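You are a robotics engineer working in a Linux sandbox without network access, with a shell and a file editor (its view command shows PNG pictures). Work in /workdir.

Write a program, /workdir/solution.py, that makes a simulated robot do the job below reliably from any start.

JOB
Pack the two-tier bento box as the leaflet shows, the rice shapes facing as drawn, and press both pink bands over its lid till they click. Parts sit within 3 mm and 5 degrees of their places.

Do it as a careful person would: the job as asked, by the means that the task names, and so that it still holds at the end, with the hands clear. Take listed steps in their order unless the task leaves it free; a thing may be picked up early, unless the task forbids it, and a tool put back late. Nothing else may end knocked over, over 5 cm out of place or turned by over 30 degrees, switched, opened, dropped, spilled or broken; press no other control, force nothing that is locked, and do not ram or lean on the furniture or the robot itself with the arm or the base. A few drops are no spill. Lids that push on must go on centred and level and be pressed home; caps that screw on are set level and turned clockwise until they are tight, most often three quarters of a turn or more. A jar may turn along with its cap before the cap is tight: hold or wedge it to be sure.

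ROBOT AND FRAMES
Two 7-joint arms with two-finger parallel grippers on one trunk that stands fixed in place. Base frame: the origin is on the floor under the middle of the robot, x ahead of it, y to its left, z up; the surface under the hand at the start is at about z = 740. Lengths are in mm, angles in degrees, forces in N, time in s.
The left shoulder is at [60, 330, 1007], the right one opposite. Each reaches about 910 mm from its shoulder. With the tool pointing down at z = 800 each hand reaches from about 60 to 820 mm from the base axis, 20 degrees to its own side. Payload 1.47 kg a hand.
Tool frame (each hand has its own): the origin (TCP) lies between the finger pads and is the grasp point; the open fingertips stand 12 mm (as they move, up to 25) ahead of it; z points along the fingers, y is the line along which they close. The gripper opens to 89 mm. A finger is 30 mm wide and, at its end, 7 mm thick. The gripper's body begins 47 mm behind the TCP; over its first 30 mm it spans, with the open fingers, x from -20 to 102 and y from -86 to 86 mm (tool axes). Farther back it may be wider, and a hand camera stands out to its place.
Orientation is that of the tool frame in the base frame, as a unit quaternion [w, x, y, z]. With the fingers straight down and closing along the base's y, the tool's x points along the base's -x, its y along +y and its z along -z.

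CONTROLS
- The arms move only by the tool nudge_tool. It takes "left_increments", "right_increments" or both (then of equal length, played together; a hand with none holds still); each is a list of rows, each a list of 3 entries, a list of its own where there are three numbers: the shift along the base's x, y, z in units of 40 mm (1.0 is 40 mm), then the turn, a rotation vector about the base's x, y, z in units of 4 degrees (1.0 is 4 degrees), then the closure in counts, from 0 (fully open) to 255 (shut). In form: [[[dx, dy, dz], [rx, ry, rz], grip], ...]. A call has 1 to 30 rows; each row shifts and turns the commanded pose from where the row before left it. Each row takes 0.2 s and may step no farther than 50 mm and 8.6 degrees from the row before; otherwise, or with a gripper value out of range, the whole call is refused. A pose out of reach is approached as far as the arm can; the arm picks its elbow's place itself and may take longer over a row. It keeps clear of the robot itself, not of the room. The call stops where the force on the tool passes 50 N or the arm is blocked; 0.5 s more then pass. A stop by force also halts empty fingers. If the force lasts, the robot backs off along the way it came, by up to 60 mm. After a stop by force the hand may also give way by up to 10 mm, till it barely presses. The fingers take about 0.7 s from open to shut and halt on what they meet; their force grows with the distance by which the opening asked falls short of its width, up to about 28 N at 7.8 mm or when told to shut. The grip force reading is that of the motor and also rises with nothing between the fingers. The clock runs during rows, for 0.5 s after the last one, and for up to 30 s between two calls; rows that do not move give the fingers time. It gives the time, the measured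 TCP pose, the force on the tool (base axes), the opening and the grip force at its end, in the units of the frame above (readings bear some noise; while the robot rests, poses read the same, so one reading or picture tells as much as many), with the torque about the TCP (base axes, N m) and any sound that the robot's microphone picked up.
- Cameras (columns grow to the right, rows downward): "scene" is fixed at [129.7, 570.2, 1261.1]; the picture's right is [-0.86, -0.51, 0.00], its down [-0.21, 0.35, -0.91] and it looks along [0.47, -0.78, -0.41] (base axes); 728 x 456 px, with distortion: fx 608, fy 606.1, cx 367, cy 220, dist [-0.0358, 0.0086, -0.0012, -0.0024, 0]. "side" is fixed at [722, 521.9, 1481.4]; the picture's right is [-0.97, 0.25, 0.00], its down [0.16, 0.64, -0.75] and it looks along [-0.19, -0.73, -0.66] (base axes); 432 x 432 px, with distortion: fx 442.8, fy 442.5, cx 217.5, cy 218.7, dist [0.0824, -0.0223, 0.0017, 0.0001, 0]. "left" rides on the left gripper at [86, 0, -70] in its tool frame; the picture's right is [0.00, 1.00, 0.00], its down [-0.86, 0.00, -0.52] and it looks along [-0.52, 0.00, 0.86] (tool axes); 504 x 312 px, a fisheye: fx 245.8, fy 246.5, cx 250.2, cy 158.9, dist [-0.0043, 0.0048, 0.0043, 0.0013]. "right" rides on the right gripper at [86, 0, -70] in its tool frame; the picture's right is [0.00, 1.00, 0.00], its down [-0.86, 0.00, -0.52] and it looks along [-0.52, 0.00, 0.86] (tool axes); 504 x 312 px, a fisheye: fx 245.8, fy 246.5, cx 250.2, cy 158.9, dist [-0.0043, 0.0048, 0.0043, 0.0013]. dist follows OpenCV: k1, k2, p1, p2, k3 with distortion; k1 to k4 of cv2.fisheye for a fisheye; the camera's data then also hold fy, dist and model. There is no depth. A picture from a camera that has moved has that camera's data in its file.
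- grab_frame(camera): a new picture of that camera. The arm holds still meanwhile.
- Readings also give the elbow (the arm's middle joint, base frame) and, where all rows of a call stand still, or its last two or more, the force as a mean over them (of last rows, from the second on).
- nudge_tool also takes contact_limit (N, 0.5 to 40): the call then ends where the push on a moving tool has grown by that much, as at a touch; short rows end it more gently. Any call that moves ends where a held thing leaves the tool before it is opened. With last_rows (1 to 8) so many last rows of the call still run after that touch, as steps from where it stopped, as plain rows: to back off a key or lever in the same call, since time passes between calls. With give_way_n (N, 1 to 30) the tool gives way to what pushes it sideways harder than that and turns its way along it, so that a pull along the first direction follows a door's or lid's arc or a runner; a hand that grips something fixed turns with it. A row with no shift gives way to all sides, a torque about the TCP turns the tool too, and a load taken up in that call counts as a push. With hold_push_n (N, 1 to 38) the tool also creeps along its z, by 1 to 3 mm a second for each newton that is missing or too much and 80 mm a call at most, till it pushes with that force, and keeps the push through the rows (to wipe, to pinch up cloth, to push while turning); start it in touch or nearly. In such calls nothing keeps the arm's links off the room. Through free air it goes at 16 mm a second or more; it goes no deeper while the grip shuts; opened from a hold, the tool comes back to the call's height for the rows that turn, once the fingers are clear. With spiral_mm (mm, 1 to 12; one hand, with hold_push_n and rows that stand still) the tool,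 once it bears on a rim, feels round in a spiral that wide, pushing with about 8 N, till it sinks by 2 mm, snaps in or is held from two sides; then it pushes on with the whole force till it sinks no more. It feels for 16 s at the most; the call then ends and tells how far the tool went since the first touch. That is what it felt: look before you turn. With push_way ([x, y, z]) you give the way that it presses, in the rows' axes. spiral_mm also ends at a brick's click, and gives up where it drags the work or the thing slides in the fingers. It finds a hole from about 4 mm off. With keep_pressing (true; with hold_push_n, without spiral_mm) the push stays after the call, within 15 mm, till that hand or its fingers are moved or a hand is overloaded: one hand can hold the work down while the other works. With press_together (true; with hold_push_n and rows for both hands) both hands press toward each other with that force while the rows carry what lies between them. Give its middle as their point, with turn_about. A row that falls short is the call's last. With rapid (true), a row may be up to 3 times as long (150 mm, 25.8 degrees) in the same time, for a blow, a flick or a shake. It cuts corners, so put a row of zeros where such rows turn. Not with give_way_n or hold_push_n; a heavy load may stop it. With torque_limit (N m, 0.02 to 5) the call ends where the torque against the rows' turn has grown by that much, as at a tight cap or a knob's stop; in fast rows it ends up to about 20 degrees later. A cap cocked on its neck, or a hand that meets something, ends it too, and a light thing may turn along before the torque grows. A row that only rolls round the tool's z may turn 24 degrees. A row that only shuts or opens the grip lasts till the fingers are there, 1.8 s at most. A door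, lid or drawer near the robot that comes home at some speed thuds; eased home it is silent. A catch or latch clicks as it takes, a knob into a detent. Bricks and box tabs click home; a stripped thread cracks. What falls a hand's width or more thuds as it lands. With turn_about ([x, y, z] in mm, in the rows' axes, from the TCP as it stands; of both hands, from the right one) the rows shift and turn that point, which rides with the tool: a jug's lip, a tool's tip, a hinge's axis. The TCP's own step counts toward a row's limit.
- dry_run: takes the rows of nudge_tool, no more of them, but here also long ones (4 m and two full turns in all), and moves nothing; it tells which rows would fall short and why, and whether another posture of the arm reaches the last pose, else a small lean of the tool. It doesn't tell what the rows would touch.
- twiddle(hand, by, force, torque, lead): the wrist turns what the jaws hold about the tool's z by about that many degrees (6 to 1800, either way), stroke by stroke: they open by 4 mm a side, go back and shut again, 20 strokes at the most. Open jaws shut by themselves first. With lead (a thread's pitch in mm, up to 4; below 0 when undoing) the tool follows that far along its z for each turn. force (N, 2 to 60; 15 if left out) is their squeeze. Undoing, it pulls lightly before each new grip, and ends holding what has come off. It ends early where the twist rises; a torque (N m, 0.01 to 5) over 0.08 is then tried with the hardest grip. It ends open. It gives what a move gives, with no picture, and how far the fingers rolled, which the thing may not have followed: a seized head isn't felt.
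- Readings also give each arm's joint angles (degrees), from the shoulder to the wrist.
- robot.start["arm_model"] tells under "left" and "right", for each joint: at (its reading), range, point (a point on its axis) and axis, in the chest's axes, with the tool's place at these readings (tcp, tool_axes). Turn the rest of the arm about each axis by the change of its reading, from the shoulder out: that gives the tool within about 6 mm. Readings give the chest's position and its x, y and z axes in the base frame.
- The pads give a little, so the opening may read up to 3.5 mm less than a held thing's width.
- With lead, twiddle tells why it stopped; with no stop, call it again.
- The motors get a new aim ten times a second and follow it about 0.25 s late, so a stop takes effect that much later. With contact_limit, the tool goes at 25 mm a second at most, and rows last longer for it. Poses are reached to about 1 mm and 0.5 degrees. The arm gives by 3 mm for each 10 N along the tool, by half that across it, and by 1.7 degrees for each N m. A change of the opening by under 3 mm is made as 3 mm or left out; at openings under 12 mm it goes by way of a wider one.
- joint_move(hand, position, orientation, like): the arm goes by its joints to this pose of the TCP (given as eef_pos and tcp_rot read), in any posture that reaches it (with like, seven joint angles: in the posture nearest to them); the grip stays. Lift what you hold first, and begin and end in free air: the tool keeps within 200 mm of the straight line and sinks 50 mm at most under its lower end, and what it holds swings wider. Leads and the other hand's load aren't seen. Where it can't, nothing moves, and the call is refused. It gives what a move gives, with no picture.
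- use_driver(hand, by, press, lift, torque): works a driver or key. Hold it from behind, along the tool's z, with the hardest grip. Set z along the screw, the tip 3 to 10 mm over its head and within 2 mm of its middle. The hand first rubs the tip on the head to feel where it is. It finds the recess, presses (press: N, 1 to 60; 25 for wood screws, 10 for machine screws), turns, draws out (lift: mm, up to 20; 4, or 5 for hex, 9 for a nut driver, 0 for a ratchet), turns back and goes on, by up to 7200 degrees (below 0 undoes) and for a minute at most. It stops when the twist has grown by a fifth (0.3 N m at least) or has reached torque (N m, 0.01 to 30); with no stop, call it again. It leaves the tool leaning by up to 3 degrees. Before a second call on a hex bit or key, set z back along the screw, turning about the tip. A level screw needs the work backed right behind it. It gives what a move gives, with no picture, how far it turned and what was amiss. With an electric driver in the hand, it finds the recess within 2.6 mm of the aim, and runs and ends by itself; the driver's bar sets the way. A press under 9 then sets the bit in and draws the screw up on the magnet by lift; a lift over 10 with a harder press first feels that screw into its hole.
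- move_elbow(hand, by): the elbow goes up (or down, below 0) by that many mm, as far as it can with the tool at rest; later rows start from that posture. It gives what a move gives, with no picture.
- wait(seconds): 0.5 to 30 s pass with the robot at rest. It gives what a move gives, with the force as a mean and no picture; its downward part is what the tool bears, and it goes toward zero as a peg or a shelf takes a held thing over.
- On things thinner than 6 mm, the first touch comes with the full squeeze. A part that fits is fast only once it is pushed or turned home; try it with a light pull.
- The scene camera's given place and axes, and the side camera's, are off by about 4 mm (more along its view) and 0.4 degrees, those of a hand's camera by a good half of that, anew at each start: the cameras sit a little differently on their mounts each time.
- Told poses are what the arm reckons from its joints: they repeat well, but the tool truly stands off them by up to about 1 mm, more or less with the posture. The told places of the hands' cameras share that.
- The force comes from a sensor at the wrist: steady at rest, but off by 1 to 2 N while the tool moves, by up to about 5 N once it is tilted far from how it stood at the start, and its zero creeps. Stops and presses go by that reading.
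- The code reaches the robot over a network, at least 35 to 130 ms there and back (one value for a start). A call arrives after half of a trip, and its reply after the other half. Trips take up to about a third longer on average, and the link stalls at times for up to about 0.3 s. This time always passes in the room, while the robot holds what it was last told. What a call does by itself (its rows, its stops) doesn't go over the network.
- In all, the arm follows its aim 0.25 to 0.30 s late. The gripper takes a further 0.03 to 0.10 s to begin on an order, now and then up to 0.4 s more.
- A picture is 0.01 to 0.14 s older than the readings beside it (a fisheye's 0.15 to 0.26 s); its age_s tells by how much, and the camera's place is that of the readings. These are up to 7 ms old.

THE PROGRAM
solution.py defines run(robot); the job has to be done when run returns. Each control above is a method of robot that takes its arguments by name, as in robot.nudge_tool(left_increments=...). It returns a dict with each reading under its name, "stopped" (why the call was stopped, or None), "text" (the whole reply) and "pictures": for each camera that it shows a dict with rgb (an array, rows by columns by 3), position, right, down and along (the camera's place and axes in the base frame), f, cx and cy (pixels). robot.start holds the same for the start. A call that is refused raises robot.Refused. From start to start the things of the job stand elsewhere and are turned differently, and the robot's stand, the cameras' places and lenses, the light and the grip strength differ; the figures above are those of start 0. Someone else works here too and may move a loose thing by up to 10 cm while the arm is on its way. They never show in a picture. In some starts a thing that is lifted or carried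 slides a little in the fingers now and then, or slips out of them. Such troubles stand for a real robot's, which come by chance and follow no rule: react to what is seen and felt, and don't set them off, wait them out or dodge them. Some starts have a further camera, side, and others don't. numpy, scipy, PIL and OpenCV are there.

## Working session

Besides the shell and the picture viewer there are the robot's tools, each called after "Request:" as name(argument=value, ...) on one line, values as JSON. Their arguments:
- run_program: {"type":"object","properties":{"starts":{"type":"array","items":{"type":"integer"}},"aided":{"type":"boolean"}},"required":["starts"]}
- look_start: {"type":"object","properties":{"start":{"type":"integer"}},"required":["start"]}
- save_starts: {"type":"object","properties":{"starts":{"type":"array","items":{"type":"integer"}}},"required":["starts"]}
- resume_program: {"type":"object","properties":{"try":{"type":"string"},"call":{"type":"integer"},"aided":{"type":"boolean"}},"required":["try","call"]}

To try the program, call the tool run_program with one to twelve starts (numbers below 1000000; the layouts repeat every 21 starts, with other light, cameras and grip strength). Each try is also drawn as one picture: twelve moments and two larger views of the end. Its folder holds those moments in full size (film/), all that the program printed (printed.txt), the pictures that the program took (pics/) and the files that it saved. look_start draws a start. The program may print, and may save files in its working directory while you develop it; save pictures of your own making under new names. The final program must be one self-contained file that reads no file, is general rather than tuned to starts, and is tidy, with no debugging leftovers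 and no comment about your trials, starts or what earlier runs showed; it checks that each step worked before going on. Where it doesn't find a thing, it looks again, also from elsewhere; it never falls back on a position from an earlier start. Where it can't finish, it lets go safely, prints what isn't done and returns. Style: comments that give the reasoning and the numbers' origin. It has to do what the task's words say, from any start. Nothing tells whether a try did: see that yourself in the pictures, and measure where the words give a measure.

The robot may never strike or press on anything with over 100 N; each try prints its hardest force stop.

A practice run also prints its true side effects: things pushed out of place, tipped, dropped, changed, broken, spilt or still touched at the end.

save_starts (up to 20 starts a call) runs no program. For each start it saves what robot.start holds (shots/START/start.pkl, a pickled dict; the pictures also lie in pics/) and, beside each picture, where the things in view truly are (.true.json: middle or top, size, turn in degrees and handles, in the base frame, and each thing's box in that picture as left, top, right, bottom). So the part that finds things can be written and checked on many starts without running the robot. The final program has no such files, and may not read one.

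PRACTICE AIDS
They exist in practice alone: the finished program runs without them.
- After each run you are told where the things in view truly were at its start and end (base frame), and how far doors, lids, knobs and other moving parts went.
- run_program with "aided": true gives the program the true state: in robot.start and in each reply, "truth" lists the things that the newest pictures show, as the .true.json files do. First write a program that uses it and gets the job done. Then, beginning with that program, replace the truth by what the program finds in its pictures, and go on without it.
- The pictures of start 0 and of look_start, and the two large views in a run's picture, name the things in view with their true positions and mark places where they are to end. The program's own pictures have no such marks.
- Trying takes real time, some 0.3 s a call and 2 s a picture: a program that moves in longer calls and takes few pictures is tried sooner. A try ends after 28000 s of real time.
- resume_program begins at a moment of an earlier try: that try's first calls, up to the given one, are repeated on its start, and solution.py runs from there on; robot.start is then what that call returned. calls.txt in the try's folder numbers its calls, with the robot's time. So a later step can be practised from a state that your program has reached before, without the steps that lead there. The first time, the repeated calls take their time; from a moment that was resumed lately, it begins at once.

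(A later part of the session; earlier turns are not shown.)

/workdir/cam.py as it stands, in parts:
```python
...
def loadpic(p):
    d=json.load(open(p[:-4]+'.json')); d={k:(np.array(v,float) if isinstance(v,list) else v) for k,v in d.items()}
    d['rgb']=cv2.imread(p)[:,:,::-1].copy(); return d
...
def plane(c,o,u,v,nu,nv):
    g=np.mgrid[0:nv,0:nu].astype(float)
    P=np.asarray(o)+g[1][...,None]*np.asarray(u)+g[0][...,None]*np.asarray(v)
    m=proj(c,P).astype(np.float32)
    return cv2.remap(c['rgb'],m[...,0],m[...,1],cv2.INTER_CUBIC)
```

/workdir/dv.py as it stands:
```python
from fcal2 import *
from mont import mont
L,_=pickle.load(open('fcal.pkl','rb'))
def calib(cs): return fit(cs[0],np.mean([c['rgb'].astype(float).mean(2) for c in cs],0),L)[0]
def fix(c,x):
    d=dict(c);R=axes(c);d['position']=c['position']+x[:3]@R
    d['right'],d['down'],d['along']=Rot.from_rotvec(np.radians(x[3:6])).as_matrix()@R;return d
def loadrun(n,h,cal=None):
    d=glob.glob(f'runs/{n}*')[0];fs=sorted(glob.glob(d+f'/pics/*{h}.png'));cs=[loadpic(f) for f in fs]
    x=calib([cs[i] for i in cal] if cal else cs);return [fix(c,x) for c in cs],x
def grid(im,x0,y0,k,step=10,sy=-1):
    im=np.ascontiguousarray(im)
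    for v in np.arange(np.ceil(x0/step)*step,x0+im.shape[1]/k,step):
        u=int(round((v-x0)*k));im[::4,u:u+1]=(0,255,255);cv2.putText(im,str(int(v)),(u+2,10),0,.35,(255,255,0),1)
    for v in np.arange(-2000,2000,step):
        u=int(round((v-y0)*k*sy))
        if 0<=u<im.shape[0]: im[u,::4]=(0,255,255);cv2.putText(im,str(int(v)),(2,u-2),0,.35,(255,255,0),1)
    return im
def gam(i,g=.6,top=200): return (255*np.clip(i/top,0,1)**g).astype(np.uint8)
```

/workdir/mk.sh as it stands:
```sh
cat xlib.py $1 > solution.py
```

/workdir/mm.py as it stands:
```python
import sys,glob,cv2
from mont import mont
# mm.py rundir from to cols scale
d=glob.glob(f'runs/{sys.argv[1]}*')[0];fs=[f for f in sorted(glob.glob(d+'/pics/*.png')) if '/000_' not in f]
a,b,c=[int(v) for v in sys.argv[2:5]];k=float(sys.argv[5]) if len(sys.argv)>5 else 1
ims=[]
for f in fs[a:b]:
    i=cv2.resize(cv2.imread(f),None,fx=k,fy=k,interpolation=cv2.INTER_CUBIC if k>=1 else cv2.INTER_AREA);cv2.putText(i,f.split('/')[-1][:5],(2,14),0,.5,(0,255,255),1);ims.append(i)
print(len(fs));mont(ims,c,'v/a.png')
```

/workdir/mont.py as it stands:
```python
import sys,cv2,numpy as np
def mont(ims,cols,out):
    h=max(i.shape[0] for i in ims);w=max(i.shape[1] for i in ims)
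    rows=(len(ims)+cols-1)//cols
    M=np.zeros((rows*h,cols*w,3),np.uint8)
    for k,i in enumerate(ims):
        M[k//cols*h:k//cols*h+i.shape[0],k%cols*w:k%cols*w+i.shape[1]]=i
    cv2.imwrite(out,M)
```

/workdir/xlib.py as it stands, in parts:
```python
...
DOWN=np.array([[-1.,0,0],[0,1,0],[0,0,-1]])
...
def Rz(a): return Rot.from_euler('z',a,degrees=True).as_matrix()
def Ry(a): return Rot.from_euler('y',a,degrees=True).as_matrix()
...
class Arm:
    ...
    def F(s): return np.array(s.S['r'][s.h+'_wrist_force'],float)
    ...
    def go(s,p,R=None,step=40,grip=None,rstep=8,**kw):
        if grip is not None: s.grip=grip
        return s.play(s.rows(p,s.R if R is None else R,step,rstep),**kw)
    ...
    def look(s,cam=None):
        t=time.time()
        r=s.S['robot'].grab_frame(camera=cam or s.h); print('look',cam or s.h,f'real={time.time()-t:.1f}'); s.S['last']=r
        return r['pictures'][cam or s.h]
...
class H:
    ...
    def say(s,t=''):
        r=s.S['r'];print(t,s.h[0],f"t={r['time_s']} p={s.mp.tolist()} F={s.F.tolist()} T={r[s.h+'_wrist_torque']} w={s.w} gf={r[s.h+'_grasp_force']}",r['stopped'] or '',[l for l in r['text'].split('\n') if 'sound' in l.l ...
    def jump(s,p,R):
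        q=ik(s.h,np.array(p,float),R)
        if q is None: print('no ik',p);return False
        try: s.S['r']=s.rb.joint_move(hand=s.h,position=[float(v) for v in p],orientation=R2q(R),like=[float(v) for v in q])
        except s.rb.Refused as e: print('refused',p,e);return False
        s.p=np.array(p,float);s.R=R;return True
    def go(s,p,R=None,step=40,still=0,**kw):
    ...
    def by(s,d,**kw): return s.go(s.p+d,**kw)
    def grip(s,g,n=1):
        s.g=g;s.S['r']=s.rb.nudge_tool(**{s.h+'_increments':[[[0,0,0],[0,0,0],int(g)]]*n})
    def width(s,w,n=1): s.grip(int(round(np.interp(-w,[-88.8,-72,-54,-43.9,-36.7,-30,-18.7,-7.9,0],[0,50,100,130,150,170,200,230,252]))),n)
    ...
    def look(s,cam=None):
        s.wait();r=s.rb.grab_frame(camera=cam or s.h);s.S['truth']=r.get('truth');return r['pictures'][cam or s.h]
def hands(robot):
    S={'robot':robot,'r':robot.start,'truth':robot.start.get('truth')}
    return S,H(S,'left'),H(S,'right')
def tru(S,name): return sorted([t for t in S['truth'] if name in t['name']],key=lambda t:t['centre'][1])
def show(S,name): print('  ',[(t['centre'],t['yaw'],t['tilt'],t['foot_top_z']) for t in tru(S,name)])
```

Request:
run_program(starts=[12], aided=true)

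```text
start 12: the program ran to its end; ended at 339 s after 241 calls; force stops 0; side effects: none; picture: runs/016_start12/film.png
truly, at the start (base frame, mm): bento box middle [464.0, 36.0, 762.0], turned -180.0 degrees; upper bento tier middle [789.0, 164.0, 766.0], turned 175.0 degrees; bento lid middle [801.0, -148.0, 760.0], turned -91.0 degrees; green divider middle [620.0, 145.0, 764.0], turned -90.0 degrees; green divider middle [620.0, 105.0, 764.0], turned -90.0 degrees; green divider middle [620.0, 65.0, 764.0], turned -90.0 degrees; green divider middle [620.0, 25.0, 764.0], turned -90.0 degrees; heart onigiri middle [561.0, -265.0, 762.0], turned -113.0 degrees; heart onigiri middle [707.0, -218.0, 753.0], turned 57.0 degrees; triangle onigiri middle [605.0, -377.0, 762.0], turned 109.0 degrees; orange food cup middle [641.0, -74.0, 750.0], turned 65.0 degrees; omelette roll middle [678.0, -147.0, 753.0], turned -118.0 degrees; orange food cup middle [652.0, -454.0, 755.0], turned -92.0 degrees; omelette roll middle [506.0, -441.0, 758.0], turned -163.0 degrees; cherry tomato middle [744.0, -416.0, 761.0], turned -71.0 degrees; meatball middle [460.0, -312.0, 752.0], turned 158.0 degrees
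truly, at the end (base frame, mm): bento box middle [464.0, 36.0, 763.0], turned -180.0 degrees; upper bento tier middle [789.0, 164.0, 766.0], turned 175.0 degrees; bento lid middle [801.0, -148.0, 760.0], turned -91.0 degrees; green divider middle [620.0, 145.0, 764.0], turned -90.0 degrees; green divider middle [620.0, 105.0, 764.0], turned -90.0 degrees; green divider middle [620.0, 65.0, 764.0], turned -90.0 degrees; green divider middle [620.0, 25.0, 764.0], turned -90.0 degrees; heart onigiri middle [561.0, -265.0, 762.0], turned -113.0 degrees; heart onigiri middle [707.0, -218.0, 753.0], turned 57.0 degrees; triangle onigiri middle [605.0, -377.0, 762.0], turned 109.0 degrees; orange food cup middle [660.0, -75.0, 750.0], turned 54.0 degrees; omelette roll middle [678.0, -147.0, 753.0], turned -118.0 degrees; orange food cup middle [652.0, -455.0, 755.0], turned -92.0 degrees; omelette roll middle [506.0, -441.0, 758.0], turned -163.0 degrees; cherry tomato middle [746.0, -416.0, 761.0], turned -74.0 degrees; meatball middle [460.0, -310.0, 752.0], turned 165.0 degrees
no ik [641.         -66.89386617 932.31933726]
45 6 23 (22.4, 0.1, np.float64(2.4), '') (22.4, 0.0, np.float64(0.0), '') ([654.0, -78.0, 750.0], 53.0, 0, 740.0) ([654.0, -78.0, 750.0], 53.0, 0, 740.0)
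no ik [654.         -68.89386617 932.31933726]
45 6 23 (22.4, 0.0, np.float64(0.0), '') (22.4, 0.0, np.float64(0.2), '') ([654.0, -77.0, 750.0], 53.0, 0, 740.0) ([655.0, -77.0, 750.0], 52.0, 0, 740.0)
no ik [655.         -75.93707354 933.1779401 ]
33 6 23 (21.9, 0.0, np.float64(4.8), '') (22.4, 0.1, np.float64(0.1), '') ([656.0, -78.0, 750.0], 52.0, 0, 740.0) ([657.0, -77.0, 750.0], 52.0, 0, 740.0)
no ik [657.         -69.89386617 930.31933726]
45 8 22 (21.9, 0.1, np.float64(1.0), '') (21.9, 0.1, np.float64(0.0), '') ([658.0, -77.0, 750.0], 55.0, 0, 740.0) ([660.0, -74.0, 750.0], 54.0, 0, 740.0)
no ik [660.         -74.93707354 935.1779401 ]
33 4 24 (24.5, 0.0, np.float64(2.7), '') (24.5, 0.1, np.float64(0.2), '') ([660.0, -75.0, 750.0], 54.0, 0, 740.0) ([660.0, -75.0, 750.0], 54.0, 0, 740.0)
mea 14 23.5 (24.5, 1.7, np.float64(0.4), '') (24.5, 2.2, np.float64(-0.1), '') 783.0 0 782.0 0 ([460.0, -312.0, 752.0], 159.0, 0, 740.0)
mea 16 22 (23.1, 2.2, np.float64(0.2), '') (23.1, 3.4, np.float64(0.1), '') 783.0 0 783.0 0 ([460.0, -311.0, 752.0], 160.0, 0, 740.0)
mea 17 21 (22.4, 3.3, np.float64(0.2), '') (22.4, 4.1, np.float64(0.0), '') 782.0 0 783.0 0 ([460.0, -311.0, 752.0], 162.0, 0, 740.0)
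mea 18 20 (21.6, 6.4, np.float64(0.0), '') (21.6, 6.1, np.float64(-0.3), '') 783.0 0 783.0 0 ([460.0, -311.0, 752.0], 164.0, 0, 740.0)
mea 17 19 (21.6, 7.3, np.float64(0.1), '') (21.6, 7.0, np.float64(0.0), '') 782.0 0 782.0 0 ([460.0, -310.0, 752.0], 165.0, 0, 740.0)
tom 14 23.5 (24.0, 0.1, np.float64(0.0), '') (24.0, 0.0, np.float64(0.0), '') 761.0 0 761.0 0 ([744.0, -416.0, 761.0], -71.0, 0, 749.0)
tom 16 22 (22.4, 0.7, np.float64(1.4), '') (22.4, 0.2, np.float64(-0.1), '') 791.0 0 791.0 0 ([744.0, -416.0, 761.0], -72.0, 0, 749.0)
tom 17 21 (21.6, 0.9, np.float64(0.4), '') (21.6, 1.2, np.float64(0.0), '') 791.0 0 791.0 0 ([744.0, -416.0, 761.0], -74.0, 0, 749.0)
tom 18 20 (20.4, 0.0, np.float64(0.4), '') (20.4, 0.0, np.float64(0.3), '') 761.0 0 761.0 0 ([744.0, -416.0, 761.0], -74.0, 0, 749.0)
tom 17 19 (20.1, 26.1, np.float64(0.2), '') (19.2, 0.0, np.float64(0.3), '') 761.0 0 761.0 0 ([746.0, -416.0, 761.0], -74.0, 0, 749.0)
```

```bash
cd /workdir
cat > e12.py <<'E'
def near(S,name,p):
    t=min(tru(S,name),key=lambda t:np.hypot(t['centre'][0]-p[0],t['centre'][1]-p[1]));return t['centre'],t['yaw'],t['tilt'],t['foot_top_z'][0]
def tipz(w): return np.sqrt(55**2-(w/2-8.93)**2)-29.94
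def run(robot):
    S,l,r=hands(robot)
    r.go([400,-300,1040]);l.jump([320,380,1000],Rz(270)@DOWN)
    gf=lambda:(r.w,S['r']['right_grasp_force'],float(r.F[2]),(S['r']['stopped'] or '')[:60])
    r.jump([641,-74,930],Rz(180)@DOWN);r.width(50);r.go([641,-74,775]);r.width(36);r.go([641,-74,930]);r.jump([380,-280,930],Rz(180)@DOWN);r.go([380,-280,775.5]);r.width(50);r.by([0,0,120])
    p=np.array([380,-280.])
    for lean,dep,w,e in((-45,6,23,0),(-45,6,23,2),(-33,6,23,0),(-45,8,22,0),(-33,4,24,-2),(33,6,22,0),(-45,6,26,0)):
        R=Rz(270)@Ry(lean)@DOWN
        side=1 if R[2,0]<0 else -1
        c=np.r_[p+[0,e],760-dep]-R@[15*side,0,tipz(20)]
        r.jump(c+[0,0,100],R);r.width(14);r.go(c+[0,0,20]);r.go(c,step=10);r.width(w);a=gf();r.by([0,0,30],step=10);r.by([30,0,0]);r.by([-30,0,0]);r.look();c0=near(S,'cup',p);b=gf();r.by([0,0,-29],step=10);r.width(14);r.by([0,0,30],step=10);r.look();c1=near(S,'cup',p)
        print(lean,dep,w,a,b,c0,c1);p=np.array(c1[0][:2]);r.by([0,0,70])
    r.by([0,0,60]);r.jump([320,-300,1000],Rz(270)@DOWN)
    l.jump([706,171,900],Rz(85)@DOWN);l.width(30)
    l.go([704.3,171.4,800]);l.grip(255);l.by([0,0,20],step=10);l.go([704,171,900]);l.go([464-85,36,900],Rz(90)@DOWN);l.go([464-85,36,855])
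    l.go([464-85,36,830],step=3,contact_limit=5);l.width(20);l.by([0,0,100]);l.jump([320,380,1000],Rz(270)@DOWN)
    R=Rz(-1)@Ry(-25)@DOWN;c=np.array([801,-148,770.])-R@[0,0,12]
    r.jump(c+[-40,0,120],R);r.grip(0);r.look();r.go(c-R[:,2]*40);r.look();r.go(c,step=10);r.grip(255);r.say('lid');r.by([0,0,30],step=10);r.look();show(S,'lid');r.by([-60,0,130])
    r.jump([464,36,950],Rz(-89)@R);t=np.array([464,36,860.])-r.R@[0,0,12];r.go(t+[0,0,15]);r.look();r.go(t-[0,0,20],step=3,contact_limit=6);r.say('lid on');r.grip(0);r.by([0,0,80]);r.look();show(S,'lid');show(S,'tier')
    r.jump([545,-76,930],Rz(-28.6+90)@DOWN);r.look();r.jump([540,-190,930],Rz(5+270)@DOWN);r.look();r.jump([540,-150,950],Rz(180)@DOWN);r.look()
E
sh mk.sh e12.py
```

```text
(no output)
```

Request:
run_program(starts=[12], aided=true)

```text
start 12: the program ran to its end; ended at 200 s after 168 calls; force stops 0; side effects: none; picture: runs/017_start12/film.png
truly, at the start (base frame, mm): bento box middle [464.0, 36.0, 762.0], turned -180.0 degrees; upper bento tier middle [789.0, 164.0, 766.0], turned 175.0 degrees; bento lid middle [801.0, -148.0, 760.0], turned -91.0 degrees; green divider middle [620.0, 145.0, 764.0], turned -90.0 degrees; green divider middle [620.0, 105.0, 764.0], turned -90.0 degrees; green divider middle [620.0, 65.0, 764.0], turned -90.0 degrees; green divider middle [620.0, 25.0, 764.0], turned -90.0 degrees; heart onigiri middle [561.0, -265.0, 762.0], turned -113.0 degrees; heart onigiri middle [707.0, -218.0, 753.0], turned 57.0 degrees; triangle onigiri middle [605.0, -377.0, 762.0], turned 109.0 degrees; orange food cup middle [641.0, -74.0, 750.0], turned 65.0 degrees; omelette roll middle [678.0, -147.0, 753.0], turned -118.0 degrees; orange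 food cup middle [652.0, -454.0, 755.0], turned -92.0 degrees; omelette roll middle [506.0, -441.0, 758.0], turned -163.0 degrees; cherry tomato middle [744.0, -416.0, 761.0], turned -71.0 degrees; meatball middle [460.0, -312.0, 752.0], turned 158.0 degrees
truly, at the end (base frame, mm): bento box middle [464.0, 37.0, 763.0], turned -180.0 degrees; upper bento tier middle [464.0, 37.0, 805.0], turned -180.0 degrees; bento lid middle [464.0, 37.0, 844.0], turned -180.0 degrees; green divider middle [620.0, 145.0, 764.0], turned -90.0 degrees; green divider middle [620.0, 105.0, 764.0], turned -90.0 degrees; green divider middle [620.0, 65.0, 764.0], turned -90.0 degrees; green divider middle [620.0, 25.0, 764.0], turned -90.0 degrees; heart onigiri middle [561.0, -265.0, 762.0], turned -113.0 degrees; heart onigiri middle [707.0, -218.0, 753.0], turned 57.0 degrees; triangle onigiri middle [605.0, -377.0, 762.0], turned 109.0 degrees; orange food cup middle [318.0, -252.0, 750.0], turned 79.0 degrees; omelette roll middle [678.0, -147.0, 753.0], turned -118.0 degrees; orange food cup middle [652.0, -454.0, 755.0], turned -92.0 degrees; omelette roll middle [506.0, -441.0, 758.0], turned -163.0 degrees; cherry tomato middle [744.0, -416.0, 761.0], turned -71.0 degrees; meatball middle [460.0, -312.0, 752.0], turned 158.0 degrees
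-45 6 23 (22.8, 0.1, 0.0, '') (22.8, 0.1, -0.6, '') ([380.0, -279.0, 780.0], 65.0, 1, 769.0) ([379.0, -280.0, 750.0], 66.0, 0, 740.0)
-45 6 23 (22.8, 0.1, 1.1, '') (22.4, 0.0, -0.4, '') ([379.0, -278.0, 780.0], 68.0, 3, 769.0) ([379.0, -278.0, 750.0], 68.0, 0, 740.0)
-33 6 23 (22.8, 0.1, 0.1, '') (22.8, 0.1, -0.2, '') ([379.0, -279.0, 780.0], 67.0, 0, 770.0) ([378.0, -279.0, 750.0], 67.0, 0, 740.0)
-45 8 22 (21.9, 0.1, 0.4, '') (21.9, 0.0, -0.3, '') ([378.0, -278.0, 780.0], 67.0, 0, 770.0) ([378.0, -278.0, 750.0], 67.0, 0, 740.0)
-33 4 24 (23.6, 0.0, 0.4, '') (23.6, 0.0, -0.3, '') ([378.0, -279.0, 780.0], 67.0, 1, 770.0) ([378.0, -278.0, 750.0], 67.0, 0, 740.0)
33 6 22 (22.4, 0.0, 0.6, '') (22.8, 0.0, 0.8, '') ([378.0, -278.0, 750.0], 67.0, 0, 740.0) ([378.0, -278.0, 750.0], 67.0, 0, 740.0)
-45 6 26 (25.7, 0.0, -0.5, '') (25.7, 0.0, -0.5, '') ([318.0, -252.0, 750.0], 79.0, 0, 740.0) ([318.0, -252.0, 750.0], 79.0, 0, 740.0)
lid r t=168.9 p=[796.4, -147.8, 782.4] F=[-0.7, 0.8, 3.3] T=[-0.32, -0.13, -0.06] w=47.9 gf=27.5  
   [([801.0, -148.0, 787.0], -91.0, 0, [767.0, 807.0])]
lid on r t=180.6 p=[464.4, 41.6, 866.9] F=[0.2, 0.2, 0.1] T=[-0.07, -0.13, 0.0] w=47.9 gf=28.3 stopped in row 9 (right hand): the force on the tool changed by as much as was asked; the commanded pose now lies on the row's line, as far along as the tool got 
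   [([464.0, 37.0, 844.0], -180.0, 0, [824.0, 863.0])]
   [([464.0, 37.0, 805.0], -180.0, 0, [779.0, 830.0])]
```

```bash
cd /workdir; python mm.py 017 0 30 5 .75
```

```text
22
```

View /workdir/v/a.png

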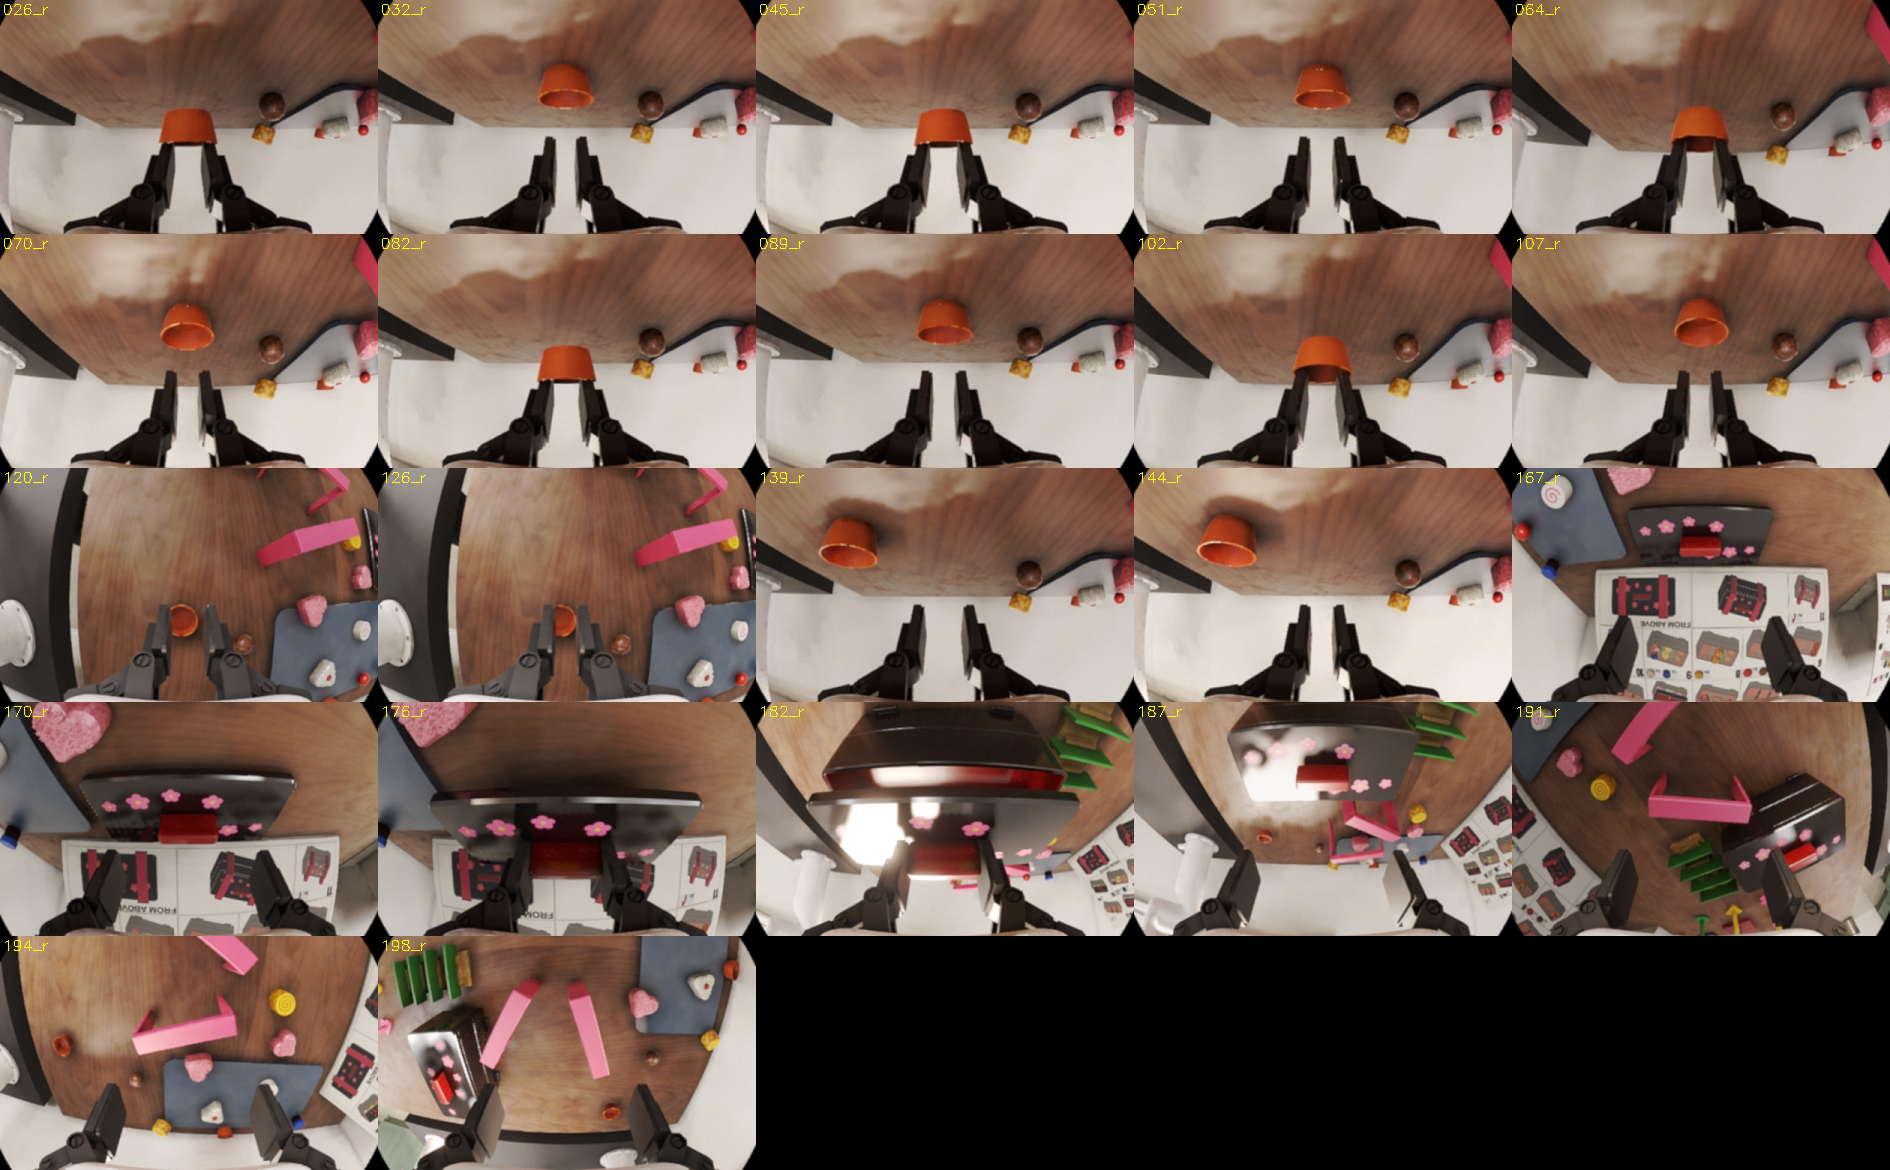

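```bash
cd /workdir
cat > t.py <<'E'
from dv import *
C,x=loadrun('017','right',[0,15,18,19,20,21,22]);print(x)
k=3
ims=[grid(gam(plane(C[i],[470,-20,836],[1/k,0,0],[0,-1/k,0],150*k,210*k),1,255),470,-20,k)[:,:,::-1] for i in(20,21,22)]
mont(ims,3,'v/a.png')
E
python t.py; tail -3 runs/017_start12/calls.txt
```

```text
[-0.56785867  0.62245686 -4.36643345 -0.0605856  -0.26991379  0.22597951]
166 198.8 s joint_move
167 199.8 s wait
168 199.9 s grab_frame
```

View /workdir/v/a.png

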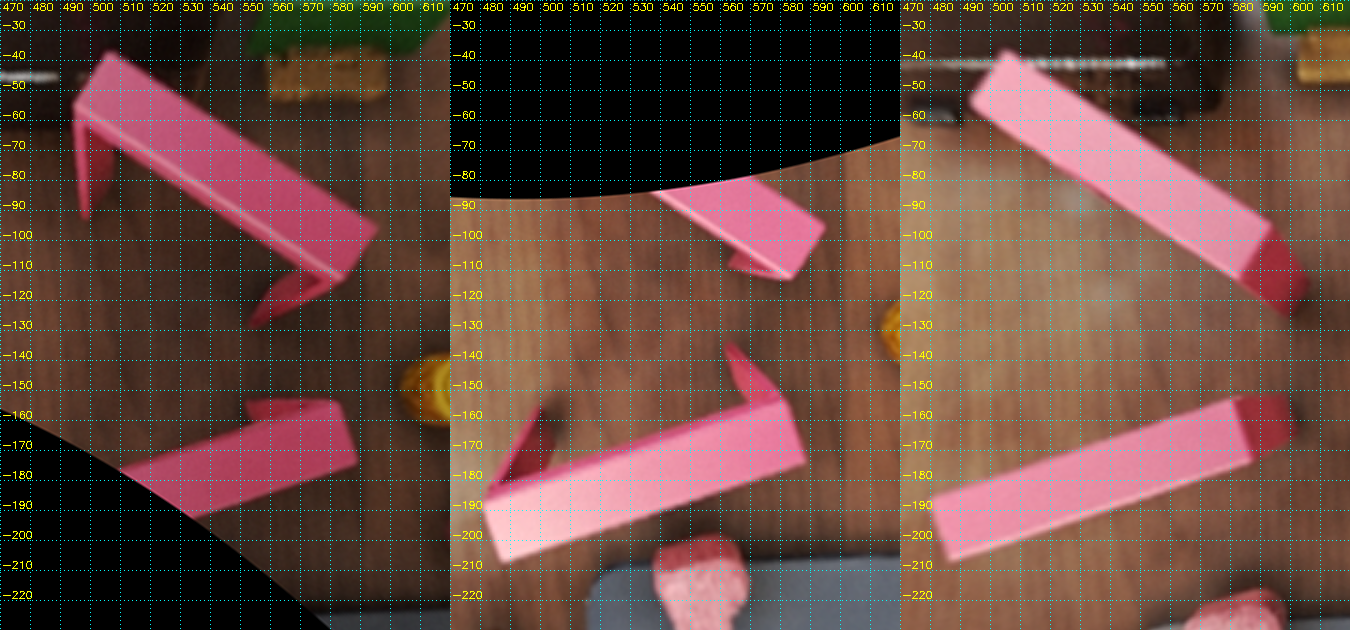

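```bash
cd /workdir; cat > e13.py <<'E'
def tipz(w): return np.sqrt(55**2-(w/2-8.93)**2)-29.94
def run(robot):
    S,l,r=hands(robot)
    for (x,y),a,bx,e in(((545,-75),-33,519,0),((534.6,-180.2),18.4,409,2)):
        r.jump([x,y,960],Rz(180+a)@DOWN);r.width(36);r.go([x,y,836-7+24.5]);r.grip(255);r.say('grip');r.by([0,0,120]);r.look()
        r.go([bx+e,37+e,973],Rz(270)@DOWN);r.go([bx+e,37+e,955]);r.look();r.go([bx+e,37+e,880],step=5,contact_limit=4);r.say('a');r.look()
        r.go([bx+e,37+e,850],step=3,contact_limit=4);r.say('b');r.look();print([k for k in S['r'] if 'left' not in k and 'right' not in k])
        for lim in(10,20,35):
            r.by([0,0,-12],step=2,contact_limit=lim);r.say(str(lim));print(S['r']['text'].split('\n')[:2],S['r'].get('sound'),S['r'].get('sounds'))
            if 'click' in S['r']['text']: print(S['r']['text'][-300:]);break
        r.by([0,0,3],step=1,contact_limit=3);r.say('pull')
        r.width(30);r.by([0,0,100]);r.look();show(S,'bento')
    R=Rz(270)@Ry(33)@DOWN;r.jump([380,-285,930],R);r.say('j');print(S['r']['right_joint angles'],S['r']['right_elbow']);r.go([380,-285,800],step=15,contact_limit=5);r.say('x');print(S['r']['right_joint angles'],S['r']['right_elbow'])
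    r.go([380,-285,950]);r.jump([605,-377,920],Rz(109)@DOWN);r.say('j');print(S['r']['right_joint angles']);r.go([605,-377,800],step=15,contact_limit=5);r.say('x');print(S['r']['right_joint angles'],S['r']['right_elbow']);r.by([0,0,100])
E
sh mk.sh e13.py
```

```text
(no output)
```

Request:
resume_program(try="017_start12", call=167, aided=true)

```text
start 12: the program ran to its end; ended at 278 s after 56 calls; force stops 0; side effects: none; picture: runs/018_start12/film.png
truly, at the start (base frame, mm): bento box middle [464.0, 36.0, 762.0], turned -180.0 degrees; upper bento tier middle [789.0, 164.0, 766.0], turned 175.0 degrees; bento lid middle [801.0, -148.0, 760.0], turned -91.0 degrees; green divider middle [620.0, 145.0, 764.0], turned -90.0 degrees; green divider middle [620.0, 105.0, 764.0], turned -90.0 degrees; green divider middle [620.0, 65.0, 764.0], turned -90.0 degrees; green divider middle [620.0, 25.0, 764.0], turned -90.0 degrees; heart onigiri middle [561.0, -265.0, 762.0], turned -113.0 degrees; heart onigiri middle [707.0, -218.0, 753.0], turned 57.0 degrees; triangle onigiri middle [605.0, -377.0, 762.0], turned 109.0 degrees; orange food cup middle [641.0, -74.0, 750.0], turned 65.0 degrees; omelette roll middle [678.0, -147.0, 753.0], turned -118.0 degrees; orange food cup middle [652.0, -454.0, 755.0], turned -92.0 degrees; omelette roll middle [506.0, -441.0, 758.0], turned -163.0 degrees; cherry tomato middle [744.0, -416.0, 761.0], turned -71.0 degrees; meatball middle [460.0, -312.0, 752.0], turned 158.0 degrees
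truly, at the end (base frame, mm): bento box middle [454.0, 89.0, 762.0], turned 159.0 degrees; upper bento tier middle [455.0, 90.0, 804.0], turned 159.0 degrees; bento lid middle [454.0, 91.0, 843.0], turned 159.0 degrees; green divider middle [620.0, 145.0, 764.0], turned -90.0 degrees; green divider middle [620.0, 105.0, 764.0], turned -90.0 degrees; green divider middle [620.0, 65.0, 764.0], turned -90.0 degrees; green divider middle [620.0, 25.0, 764.0], turned -90.0 degrees; heart onigiri middle [561.0, -265.0, 762.0], turned -113.0 degrees; heart onigiri middle [707.0, -218.0, 753.0], turned 57.0 degrees; triangle onigiri middle [605.0, -377.0, 762.0], turned 109.0 degrees; orange food cup middle [318.0, -252.0, 750.0], turned 79.0 degrees; omelette roll middle [678.0, -147.0, 753.0], turned -118.0 degrees; orange food cup middle [652.0, -454.0, 755.0], turned -92.0 degrees; omelette roll middle [506.0, -441.0, 758.0], turned -163.0 degrees; cherry tomato middle [744.0, -416.0, 761.0], turned -71.0 degrees; meatball middle [460.0, -312.0, 752.0], turned 158.0 degrees
rip r t=236.9 p=[534.5, -179.7, 853.3] F=[0.0, 0.0, 0.3] T=[0.0, 0.0, 0.01] w=21.9 gf=28.4  
a r t=244.9 p=[411.0, 39.7, 952.1] F=[0.4, -0.1, 0.6] T=[0.03, 0.05, -0.01] w=21.9 gf=28.2 stopped in row 3 (right hand): the force on the tool changed by as much as was asked; the commanded pose now lies on the row's line, as far along as the tool got 
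b r t=247.2 p=[411.4, 39.7, 952.1] F=[0.0, 0.2, 0.5] T=[0.01, -0.02, 0.0] w=21.9 gf=27.9 stopped in row 3 (right hand): the force on the tool changed by as much as was asked; the commanded pose now lies on the row's line, as far along as the tool got 
['stopped', 'text', 'time_s', 'chest position', 'chest axes', 'stops so far', 'truth', 'pictures']
10 r t=250.0 p=[412.0, 39.9, 951.5] F=[0.2, -0.2, 0.3] T=[0.01, 0.04, 0.01] w=21.9 gf=28.3 stopped in row 5 (right hand): the force on the tool changed by as much as was asked; the commanded pose now lies on the row's line, as far along as the tool got 
['time_s: 250.0', 'left_eef_pos: [320.3, 380.1, 1000.0]'] None None
20 r t=251.8 p=[412.9, 39.9, 950.8] F=[-2.5, -5.3, 16.2] T=[0.32, 0.21, 0.12] w=21.9 gf=27.9  
['time_s: 251.8', 'left_eef_pos: [320.0, 379.9, 1000.2]'] None None
35 r t=253.6 p=[413.8, 39.4, 934.1] F=[1.1, -2.4, 8.5] T=[0.41, -0.01, -0.06] w=21.9 gf=28.1  
['time_s: 253.6', 'left_eef_pos: [320.2, 380.0, 1000.1]'] None None
pull r t=254.8 p=[413.4, 39.7, 933.9] F=[1.7, -0.6, 4.1] T=[0.27, -0.04, -0.09] w=21.9 gf=27.9  
   [([454.0, 89.0, 762.0], 159.0, 0, [740.0, 785.0]), ([455.0, 90.0, 804.0], 159.0, 0, [779.0, 830.0]), ([454.0, 91.0, 843.0], 159.0, 0, [824.0, 863.0])]
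j r t=261.0 p=[379.9, -285.1, 929.8] F=[-0.2, -0.3, 0.5] T=[0.01, 0.01, 0.01] w=29.6 gf=0.1  
[-16.3, -22.1, 3.5, 148.3, 36.6, 66.9, -121.7] [0.9, -310.3, 1298.0]
x r t=265.2 p=[383.0, -283.0, 852.4] F=[-0.1, -0.1, 0.4] T=[0.01, 0.02, 0.01] w=29.6 gf=0.0 stopped in row 7 (right hand): the arm was blocked (hand on something outside); the commanded pose is now the measured one 
[-13.7, -11.8, 3.9, 152.9, 42.6, 53.3, -131.0] [51.9, -324.2, 1305.1]
j r t=270.9 p=[605.1, -377.4, 919.5] F=[0.2, 0.0, 0.0] T=[0.01, 0.02, 0.01] w=29.6 gf=0.0  
[-4.4, 17.1, -0.7, 103.1, 0.5, 59.9, 65.5]
x r t=276.6 p=[610.2, -375.6, 807.4] F=[0.2, 0.1, 0.1] T=[0.01, 0.02, 0.0] w=29.6 gf=0.1 stopped in row 8 (right hand): the force on the tool changed by as much as was asked; the commanded pose now lies on the row's line, as far along as the tool got 
[-4.0, 26.8, -0.9, 109.0, 0.9, 43.6, 65.0] [239.1, -343.2, 1244.9]
```

```bash
cd /workdir; head -16 runs/018_start12/printed.txt | cut -c1-200; python mm.py 018 0 30 4 .9
```

```text
grip r t=204.9 p=[544.6, -75.1, 853.5] F=[0.2, -0.2, 0.3] T=[0.03, 0.02, 0.0] w=21.9 gf=27.6  
a r t=216.7 p=[519.1, 36.7, 880.4] F=[0.0, 0.0, -0.2] T=[0.0, 0.0, 0.01] w=21.9 gf=28.2  
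b r t=220.0 p=[519.6, 37.1, 864.0] F=[0.1, 0.4, 0.3] T=[-0.02, -0.03, 0.0] w=21.9 gf=26.9 stopped in row 7 (right hand): the force on the tool changed by as much as was asked; the commanded pose now l
['stopped', 'text', 'time_s', 'chest position', 'chest axes', 'stops so far', 'truth', 'pictures']
10 r t=222.6 p=[520.0, 37.4, 864.0] F=[0.2, 0.1, 0.6] T=[0.0, 0.02, 0.01] w=21.9 gf=27.7 stopped in row 5 (right hand): the force on the tool changed by as much as was asked; the commanded pose now li
['time_s: 222.6', 'left_eef_pos: [320.4, 380.2, 1000.0]'] None None
20 r t=224.5 p=[520.3, 37.8, 863.9] F=[-4.2, -4.4, 18.3] T=[-0.22, 0.37, 0.04] w=21.9 gf=28.4  
['time_s: 224.5', 'left_eef_pos: [320.0, 380.1, 1000.2]'] None None
35 r t=226.3 p=[521.8, 39.2, 863.9] F=[-7.8, -7.1, 35.0] T=[-0.45, 0.7, 0.05] w=21.9 gf=28.1  
['time_s: 226.3', 'left_eef_pos: [319.7, 380.2, 1000.1]'] None None
pull r t=227.5 p=[521.9, 39.3, 863.9] F=[-6.1, -5.4, 30.5] T=[-0.43, 0.61, 0.05] w=21.9 gf=27.6  
   [([466.0, 39.0, 762.0], -179.0, 0, [740.0, 785.0]), ([466.0, 39.0, 804.0], -179.0, 0, [779.0, 830.0]), ([466.0, 40.0, 843.0], -179.0, 0, [824.0, 863.0])]
grip r t=236.9 p=[534.5, -179.7, 853.3] F=[0.0, 0.0, 0.3] T=[0.0, 0.0, 0.01] w=21.9 gf=28.4  
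a r t=244.9 p=[411.0, 39.7, 952.1] F=[0.4, -0.1, 0.6] T=[0.03, 0.05, -0.01] w=21.9 gf=28.2 stopped in row 3 (right hand): the force on the tool changed by as much as was asked; the commanded pose now 
b r t=247.2 p=[411.4, 39.7, 952.1] F=[0.0, 0.2, 0.5] T=[0.01, -0.02, 0.0] w=21.9 gf=27.9 stopped in row 3 (right hand): the force on the tool changed by as much as was asked; the commanded pose now li
['stopped', 'text', 'time_s', 'chest position', 'chest axes', 'stops so far', 'truth', 'pictures']
10
```

View /workdir/v/a.png

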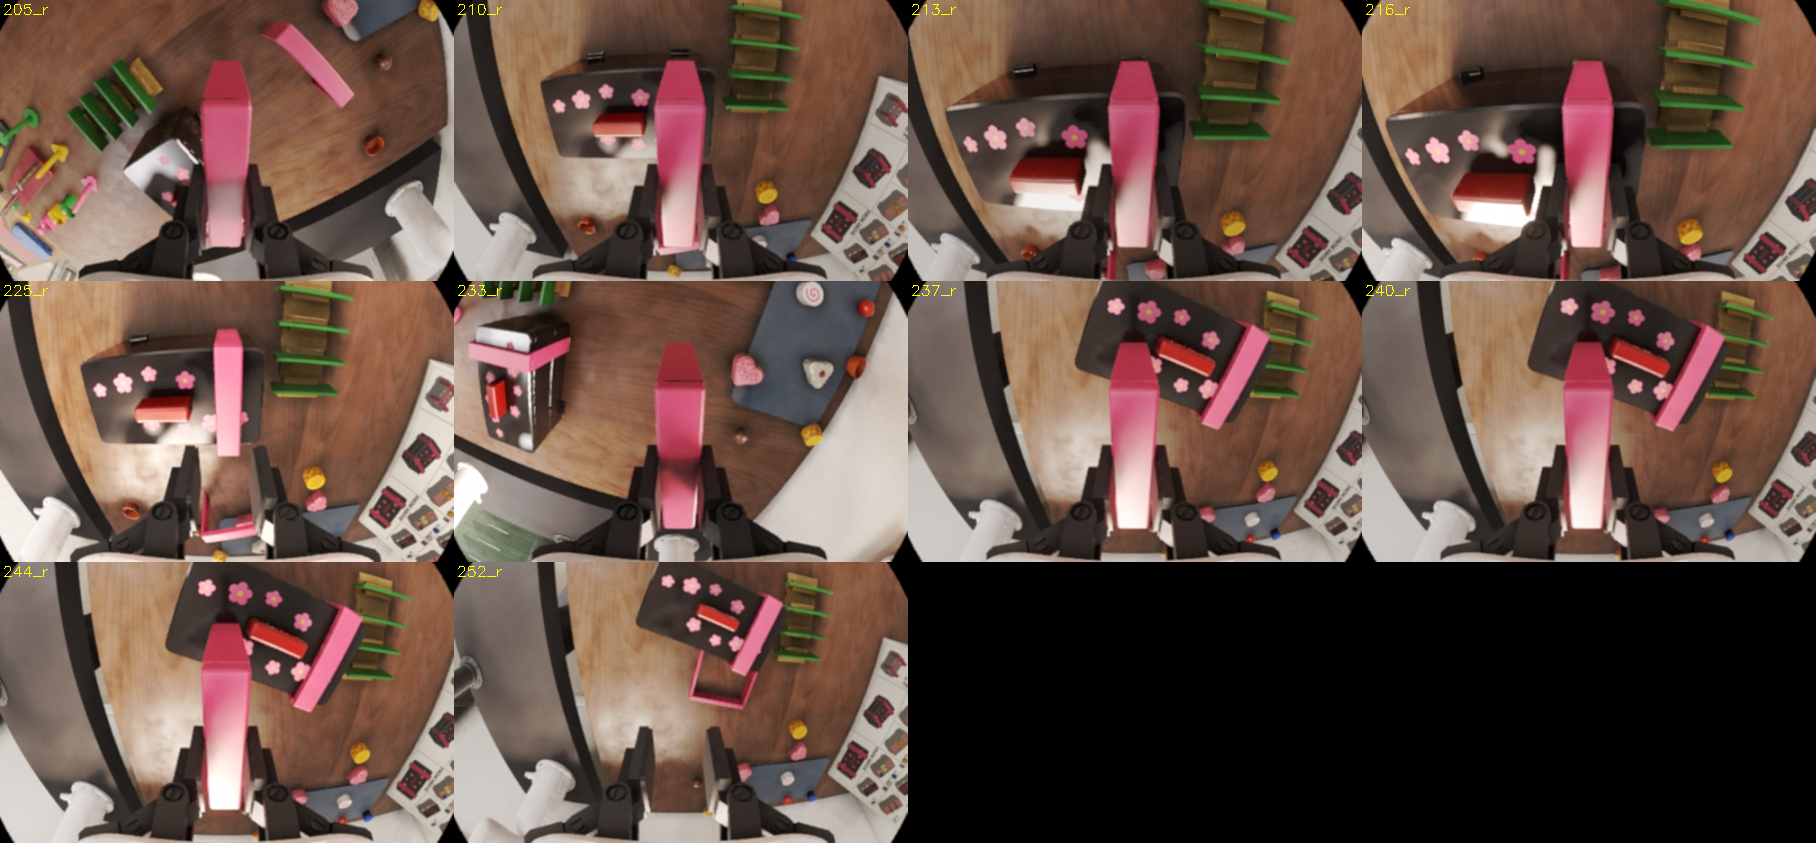

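```bash
cd /workdir; grep -n -i -E "click|sound|thud|heard" runs/01[3-8]*/printed.txt | cut -c1-400 | head; sed -n 3p runs/018_start12/printed.txt; sed -n 5p runs/018_start12/printed.txt; cat runs/018_start12/calls.txt | sed -n 165,195p | tr '\n' ';'; python -c "
import pickle;d=pickle.load(open('shots/0/start.pkl','rb'));print(d['text'][-700:]);print(d['arm_model']['right'].keys() if isinstance(d['arm_model']['right'],dict) else d['arm_model']['right'])"
```

```text
b r t=220.0 p=[519.6, 37.1, 864.0] F=[0.1, 0.4, 0.3] T=[-0.02, -0.03, 0.0] w=21.9 gf=26.9 stopped in row 7 (right hand): the force on the tool changed by as much as was asked; the commanded pose now lies on the row's line, as far along as the tool got 
10 r t=222.6 p=[520.0, 37.4, 864.0] F=[0.2, 0.1, 0.6] T=[0.0, 0.02, 0.01] w=21.9 gf=27.7 stopped in row 5 (right hand): the force on the tool changed by as much as was asked; the commanded pose now lies on the row's line, as far along as the tool got 
165 196.0 s grab_frame;166 198.8 s joint_move;167 199.8 s wait;168 201.4 s joint_move;169 202.6 s nudge_tool;170 203.9 s nudge_tool;171 204.9 s nudge_tool;172 206.1 s nudge_tool;173 207.2 s wait;174 207.3 s grab_frame;175 211.1 s nudge_tool;176 211.9 s nudge_tool;177 213.0 s wait;178 213.1 s grab_frame;179 216.7 s nudge_tool;180 217.8 s wait;181 217.9 s grab_frame;182 220.0 s nudge_tool;183 221.0 s wait;184 221.1 s grab_frame;185 222.6 s nudge_tool;186 224.5 s nudge_tool;187 226.3 s nudge_tool;188 227.5 s nudge_tool;189 229.4 s nudge_tool;190 230.8 s nudge_tool;191 231.8 s wait;192 231.9 s grab_frame;193 233.7 s joint_move;194 234.7 s nudge_tool;195 235.9 s nudge_tool;: 0.0
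left_eef_pos: [462.3, -16.0, 1055.3]
left_tcp_rot: [0.0, 0.0, 1.0, 0.0]
left_wrist_force: [0.0, 0.0, 0.0]
left_wrist_torque: [0.0, 0.0, 0.0]
left_grip_width: 88.8
left_grasp_force: 0.0
left_joint angles: [31.8, 10.5, 10.0, 89.8, -1.8, 80.0, -138.0]
left_elbow: [143.0, 267.0, 1285.9]
right_eef_pos: [349.9, -471.5, 1013.5]
right_tcp_rot: [-0.003, -0.004, 1.0, -0.002]
right_wrist_force: [0.0, 0.0, 0.0]
right_wrist_torque: [0.0, 0.0, 0.0]
right_grip_width: 88.8
right_grasp_force: 0.1
right_joint angles: [-64.0, -36.1, 30.1, 136.7, 17.4, 76.3, 136.4]
right_elbow: [24.0, -196.0, 1270.9]
chest position: [-0.1, 0.0, 1006.9]
chest axes: [[1.0, 0.0004, 0.0], [-0.0004, 1.0, 0.0], [0.0, 0.0, 1.0]]
dict_keys(['at', 'range', 'point', 'axis', 'slides', 'tcp', 'tool_axes'])
```

```bash
cd /workdir
cat > t.py <<'E'
from dv import *
C,x=loadrun('017','right',[0,15,18,19,20,21,22])
D=[fix(loadpic(f),x) for f in sorted(glob.glob('runs/018*/pics/*right.png')) if '000_' not in f]
ims=[]
for z in(833,836,839):
  a=[plane(c,[380,85,z],[1/3,0,0],[0,-1/3,0],130*3,100*3) for c in(D[1],C[19],C[20])]
  ims.append(np.stack([i[:,:,0] for i in a],-1))
s=loadpic('shots/12/pics/000_scene.png');s2=loadpic('shots/0/pics/000_scene.png')
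print(s['position'],s2['position'],glob.glob('shots/12/pics/*png'))
A=np.hstack(ims);B=np.hstack([cv2.resize(i['rgb'][:230,430:,::-1],None,fx=2,fy=2) for i in(s,s2)])
L_=[cv2.imread(f'runs/012_start12/pics/{n}_left.png') for n in('049','043')]
mont([A,B,np.hstack(L_)],1,'v/a.png')
E
python t.py
```

```text
[   9.1  942.  1305.5] [ 129.7  570.2 1261.1] ['shots/12/pics/000_scene.png', 'shots/12/pics/000_left.png', 'shots/12/pics/000_right.png', 'shots/12/pics/000_side.png']
```

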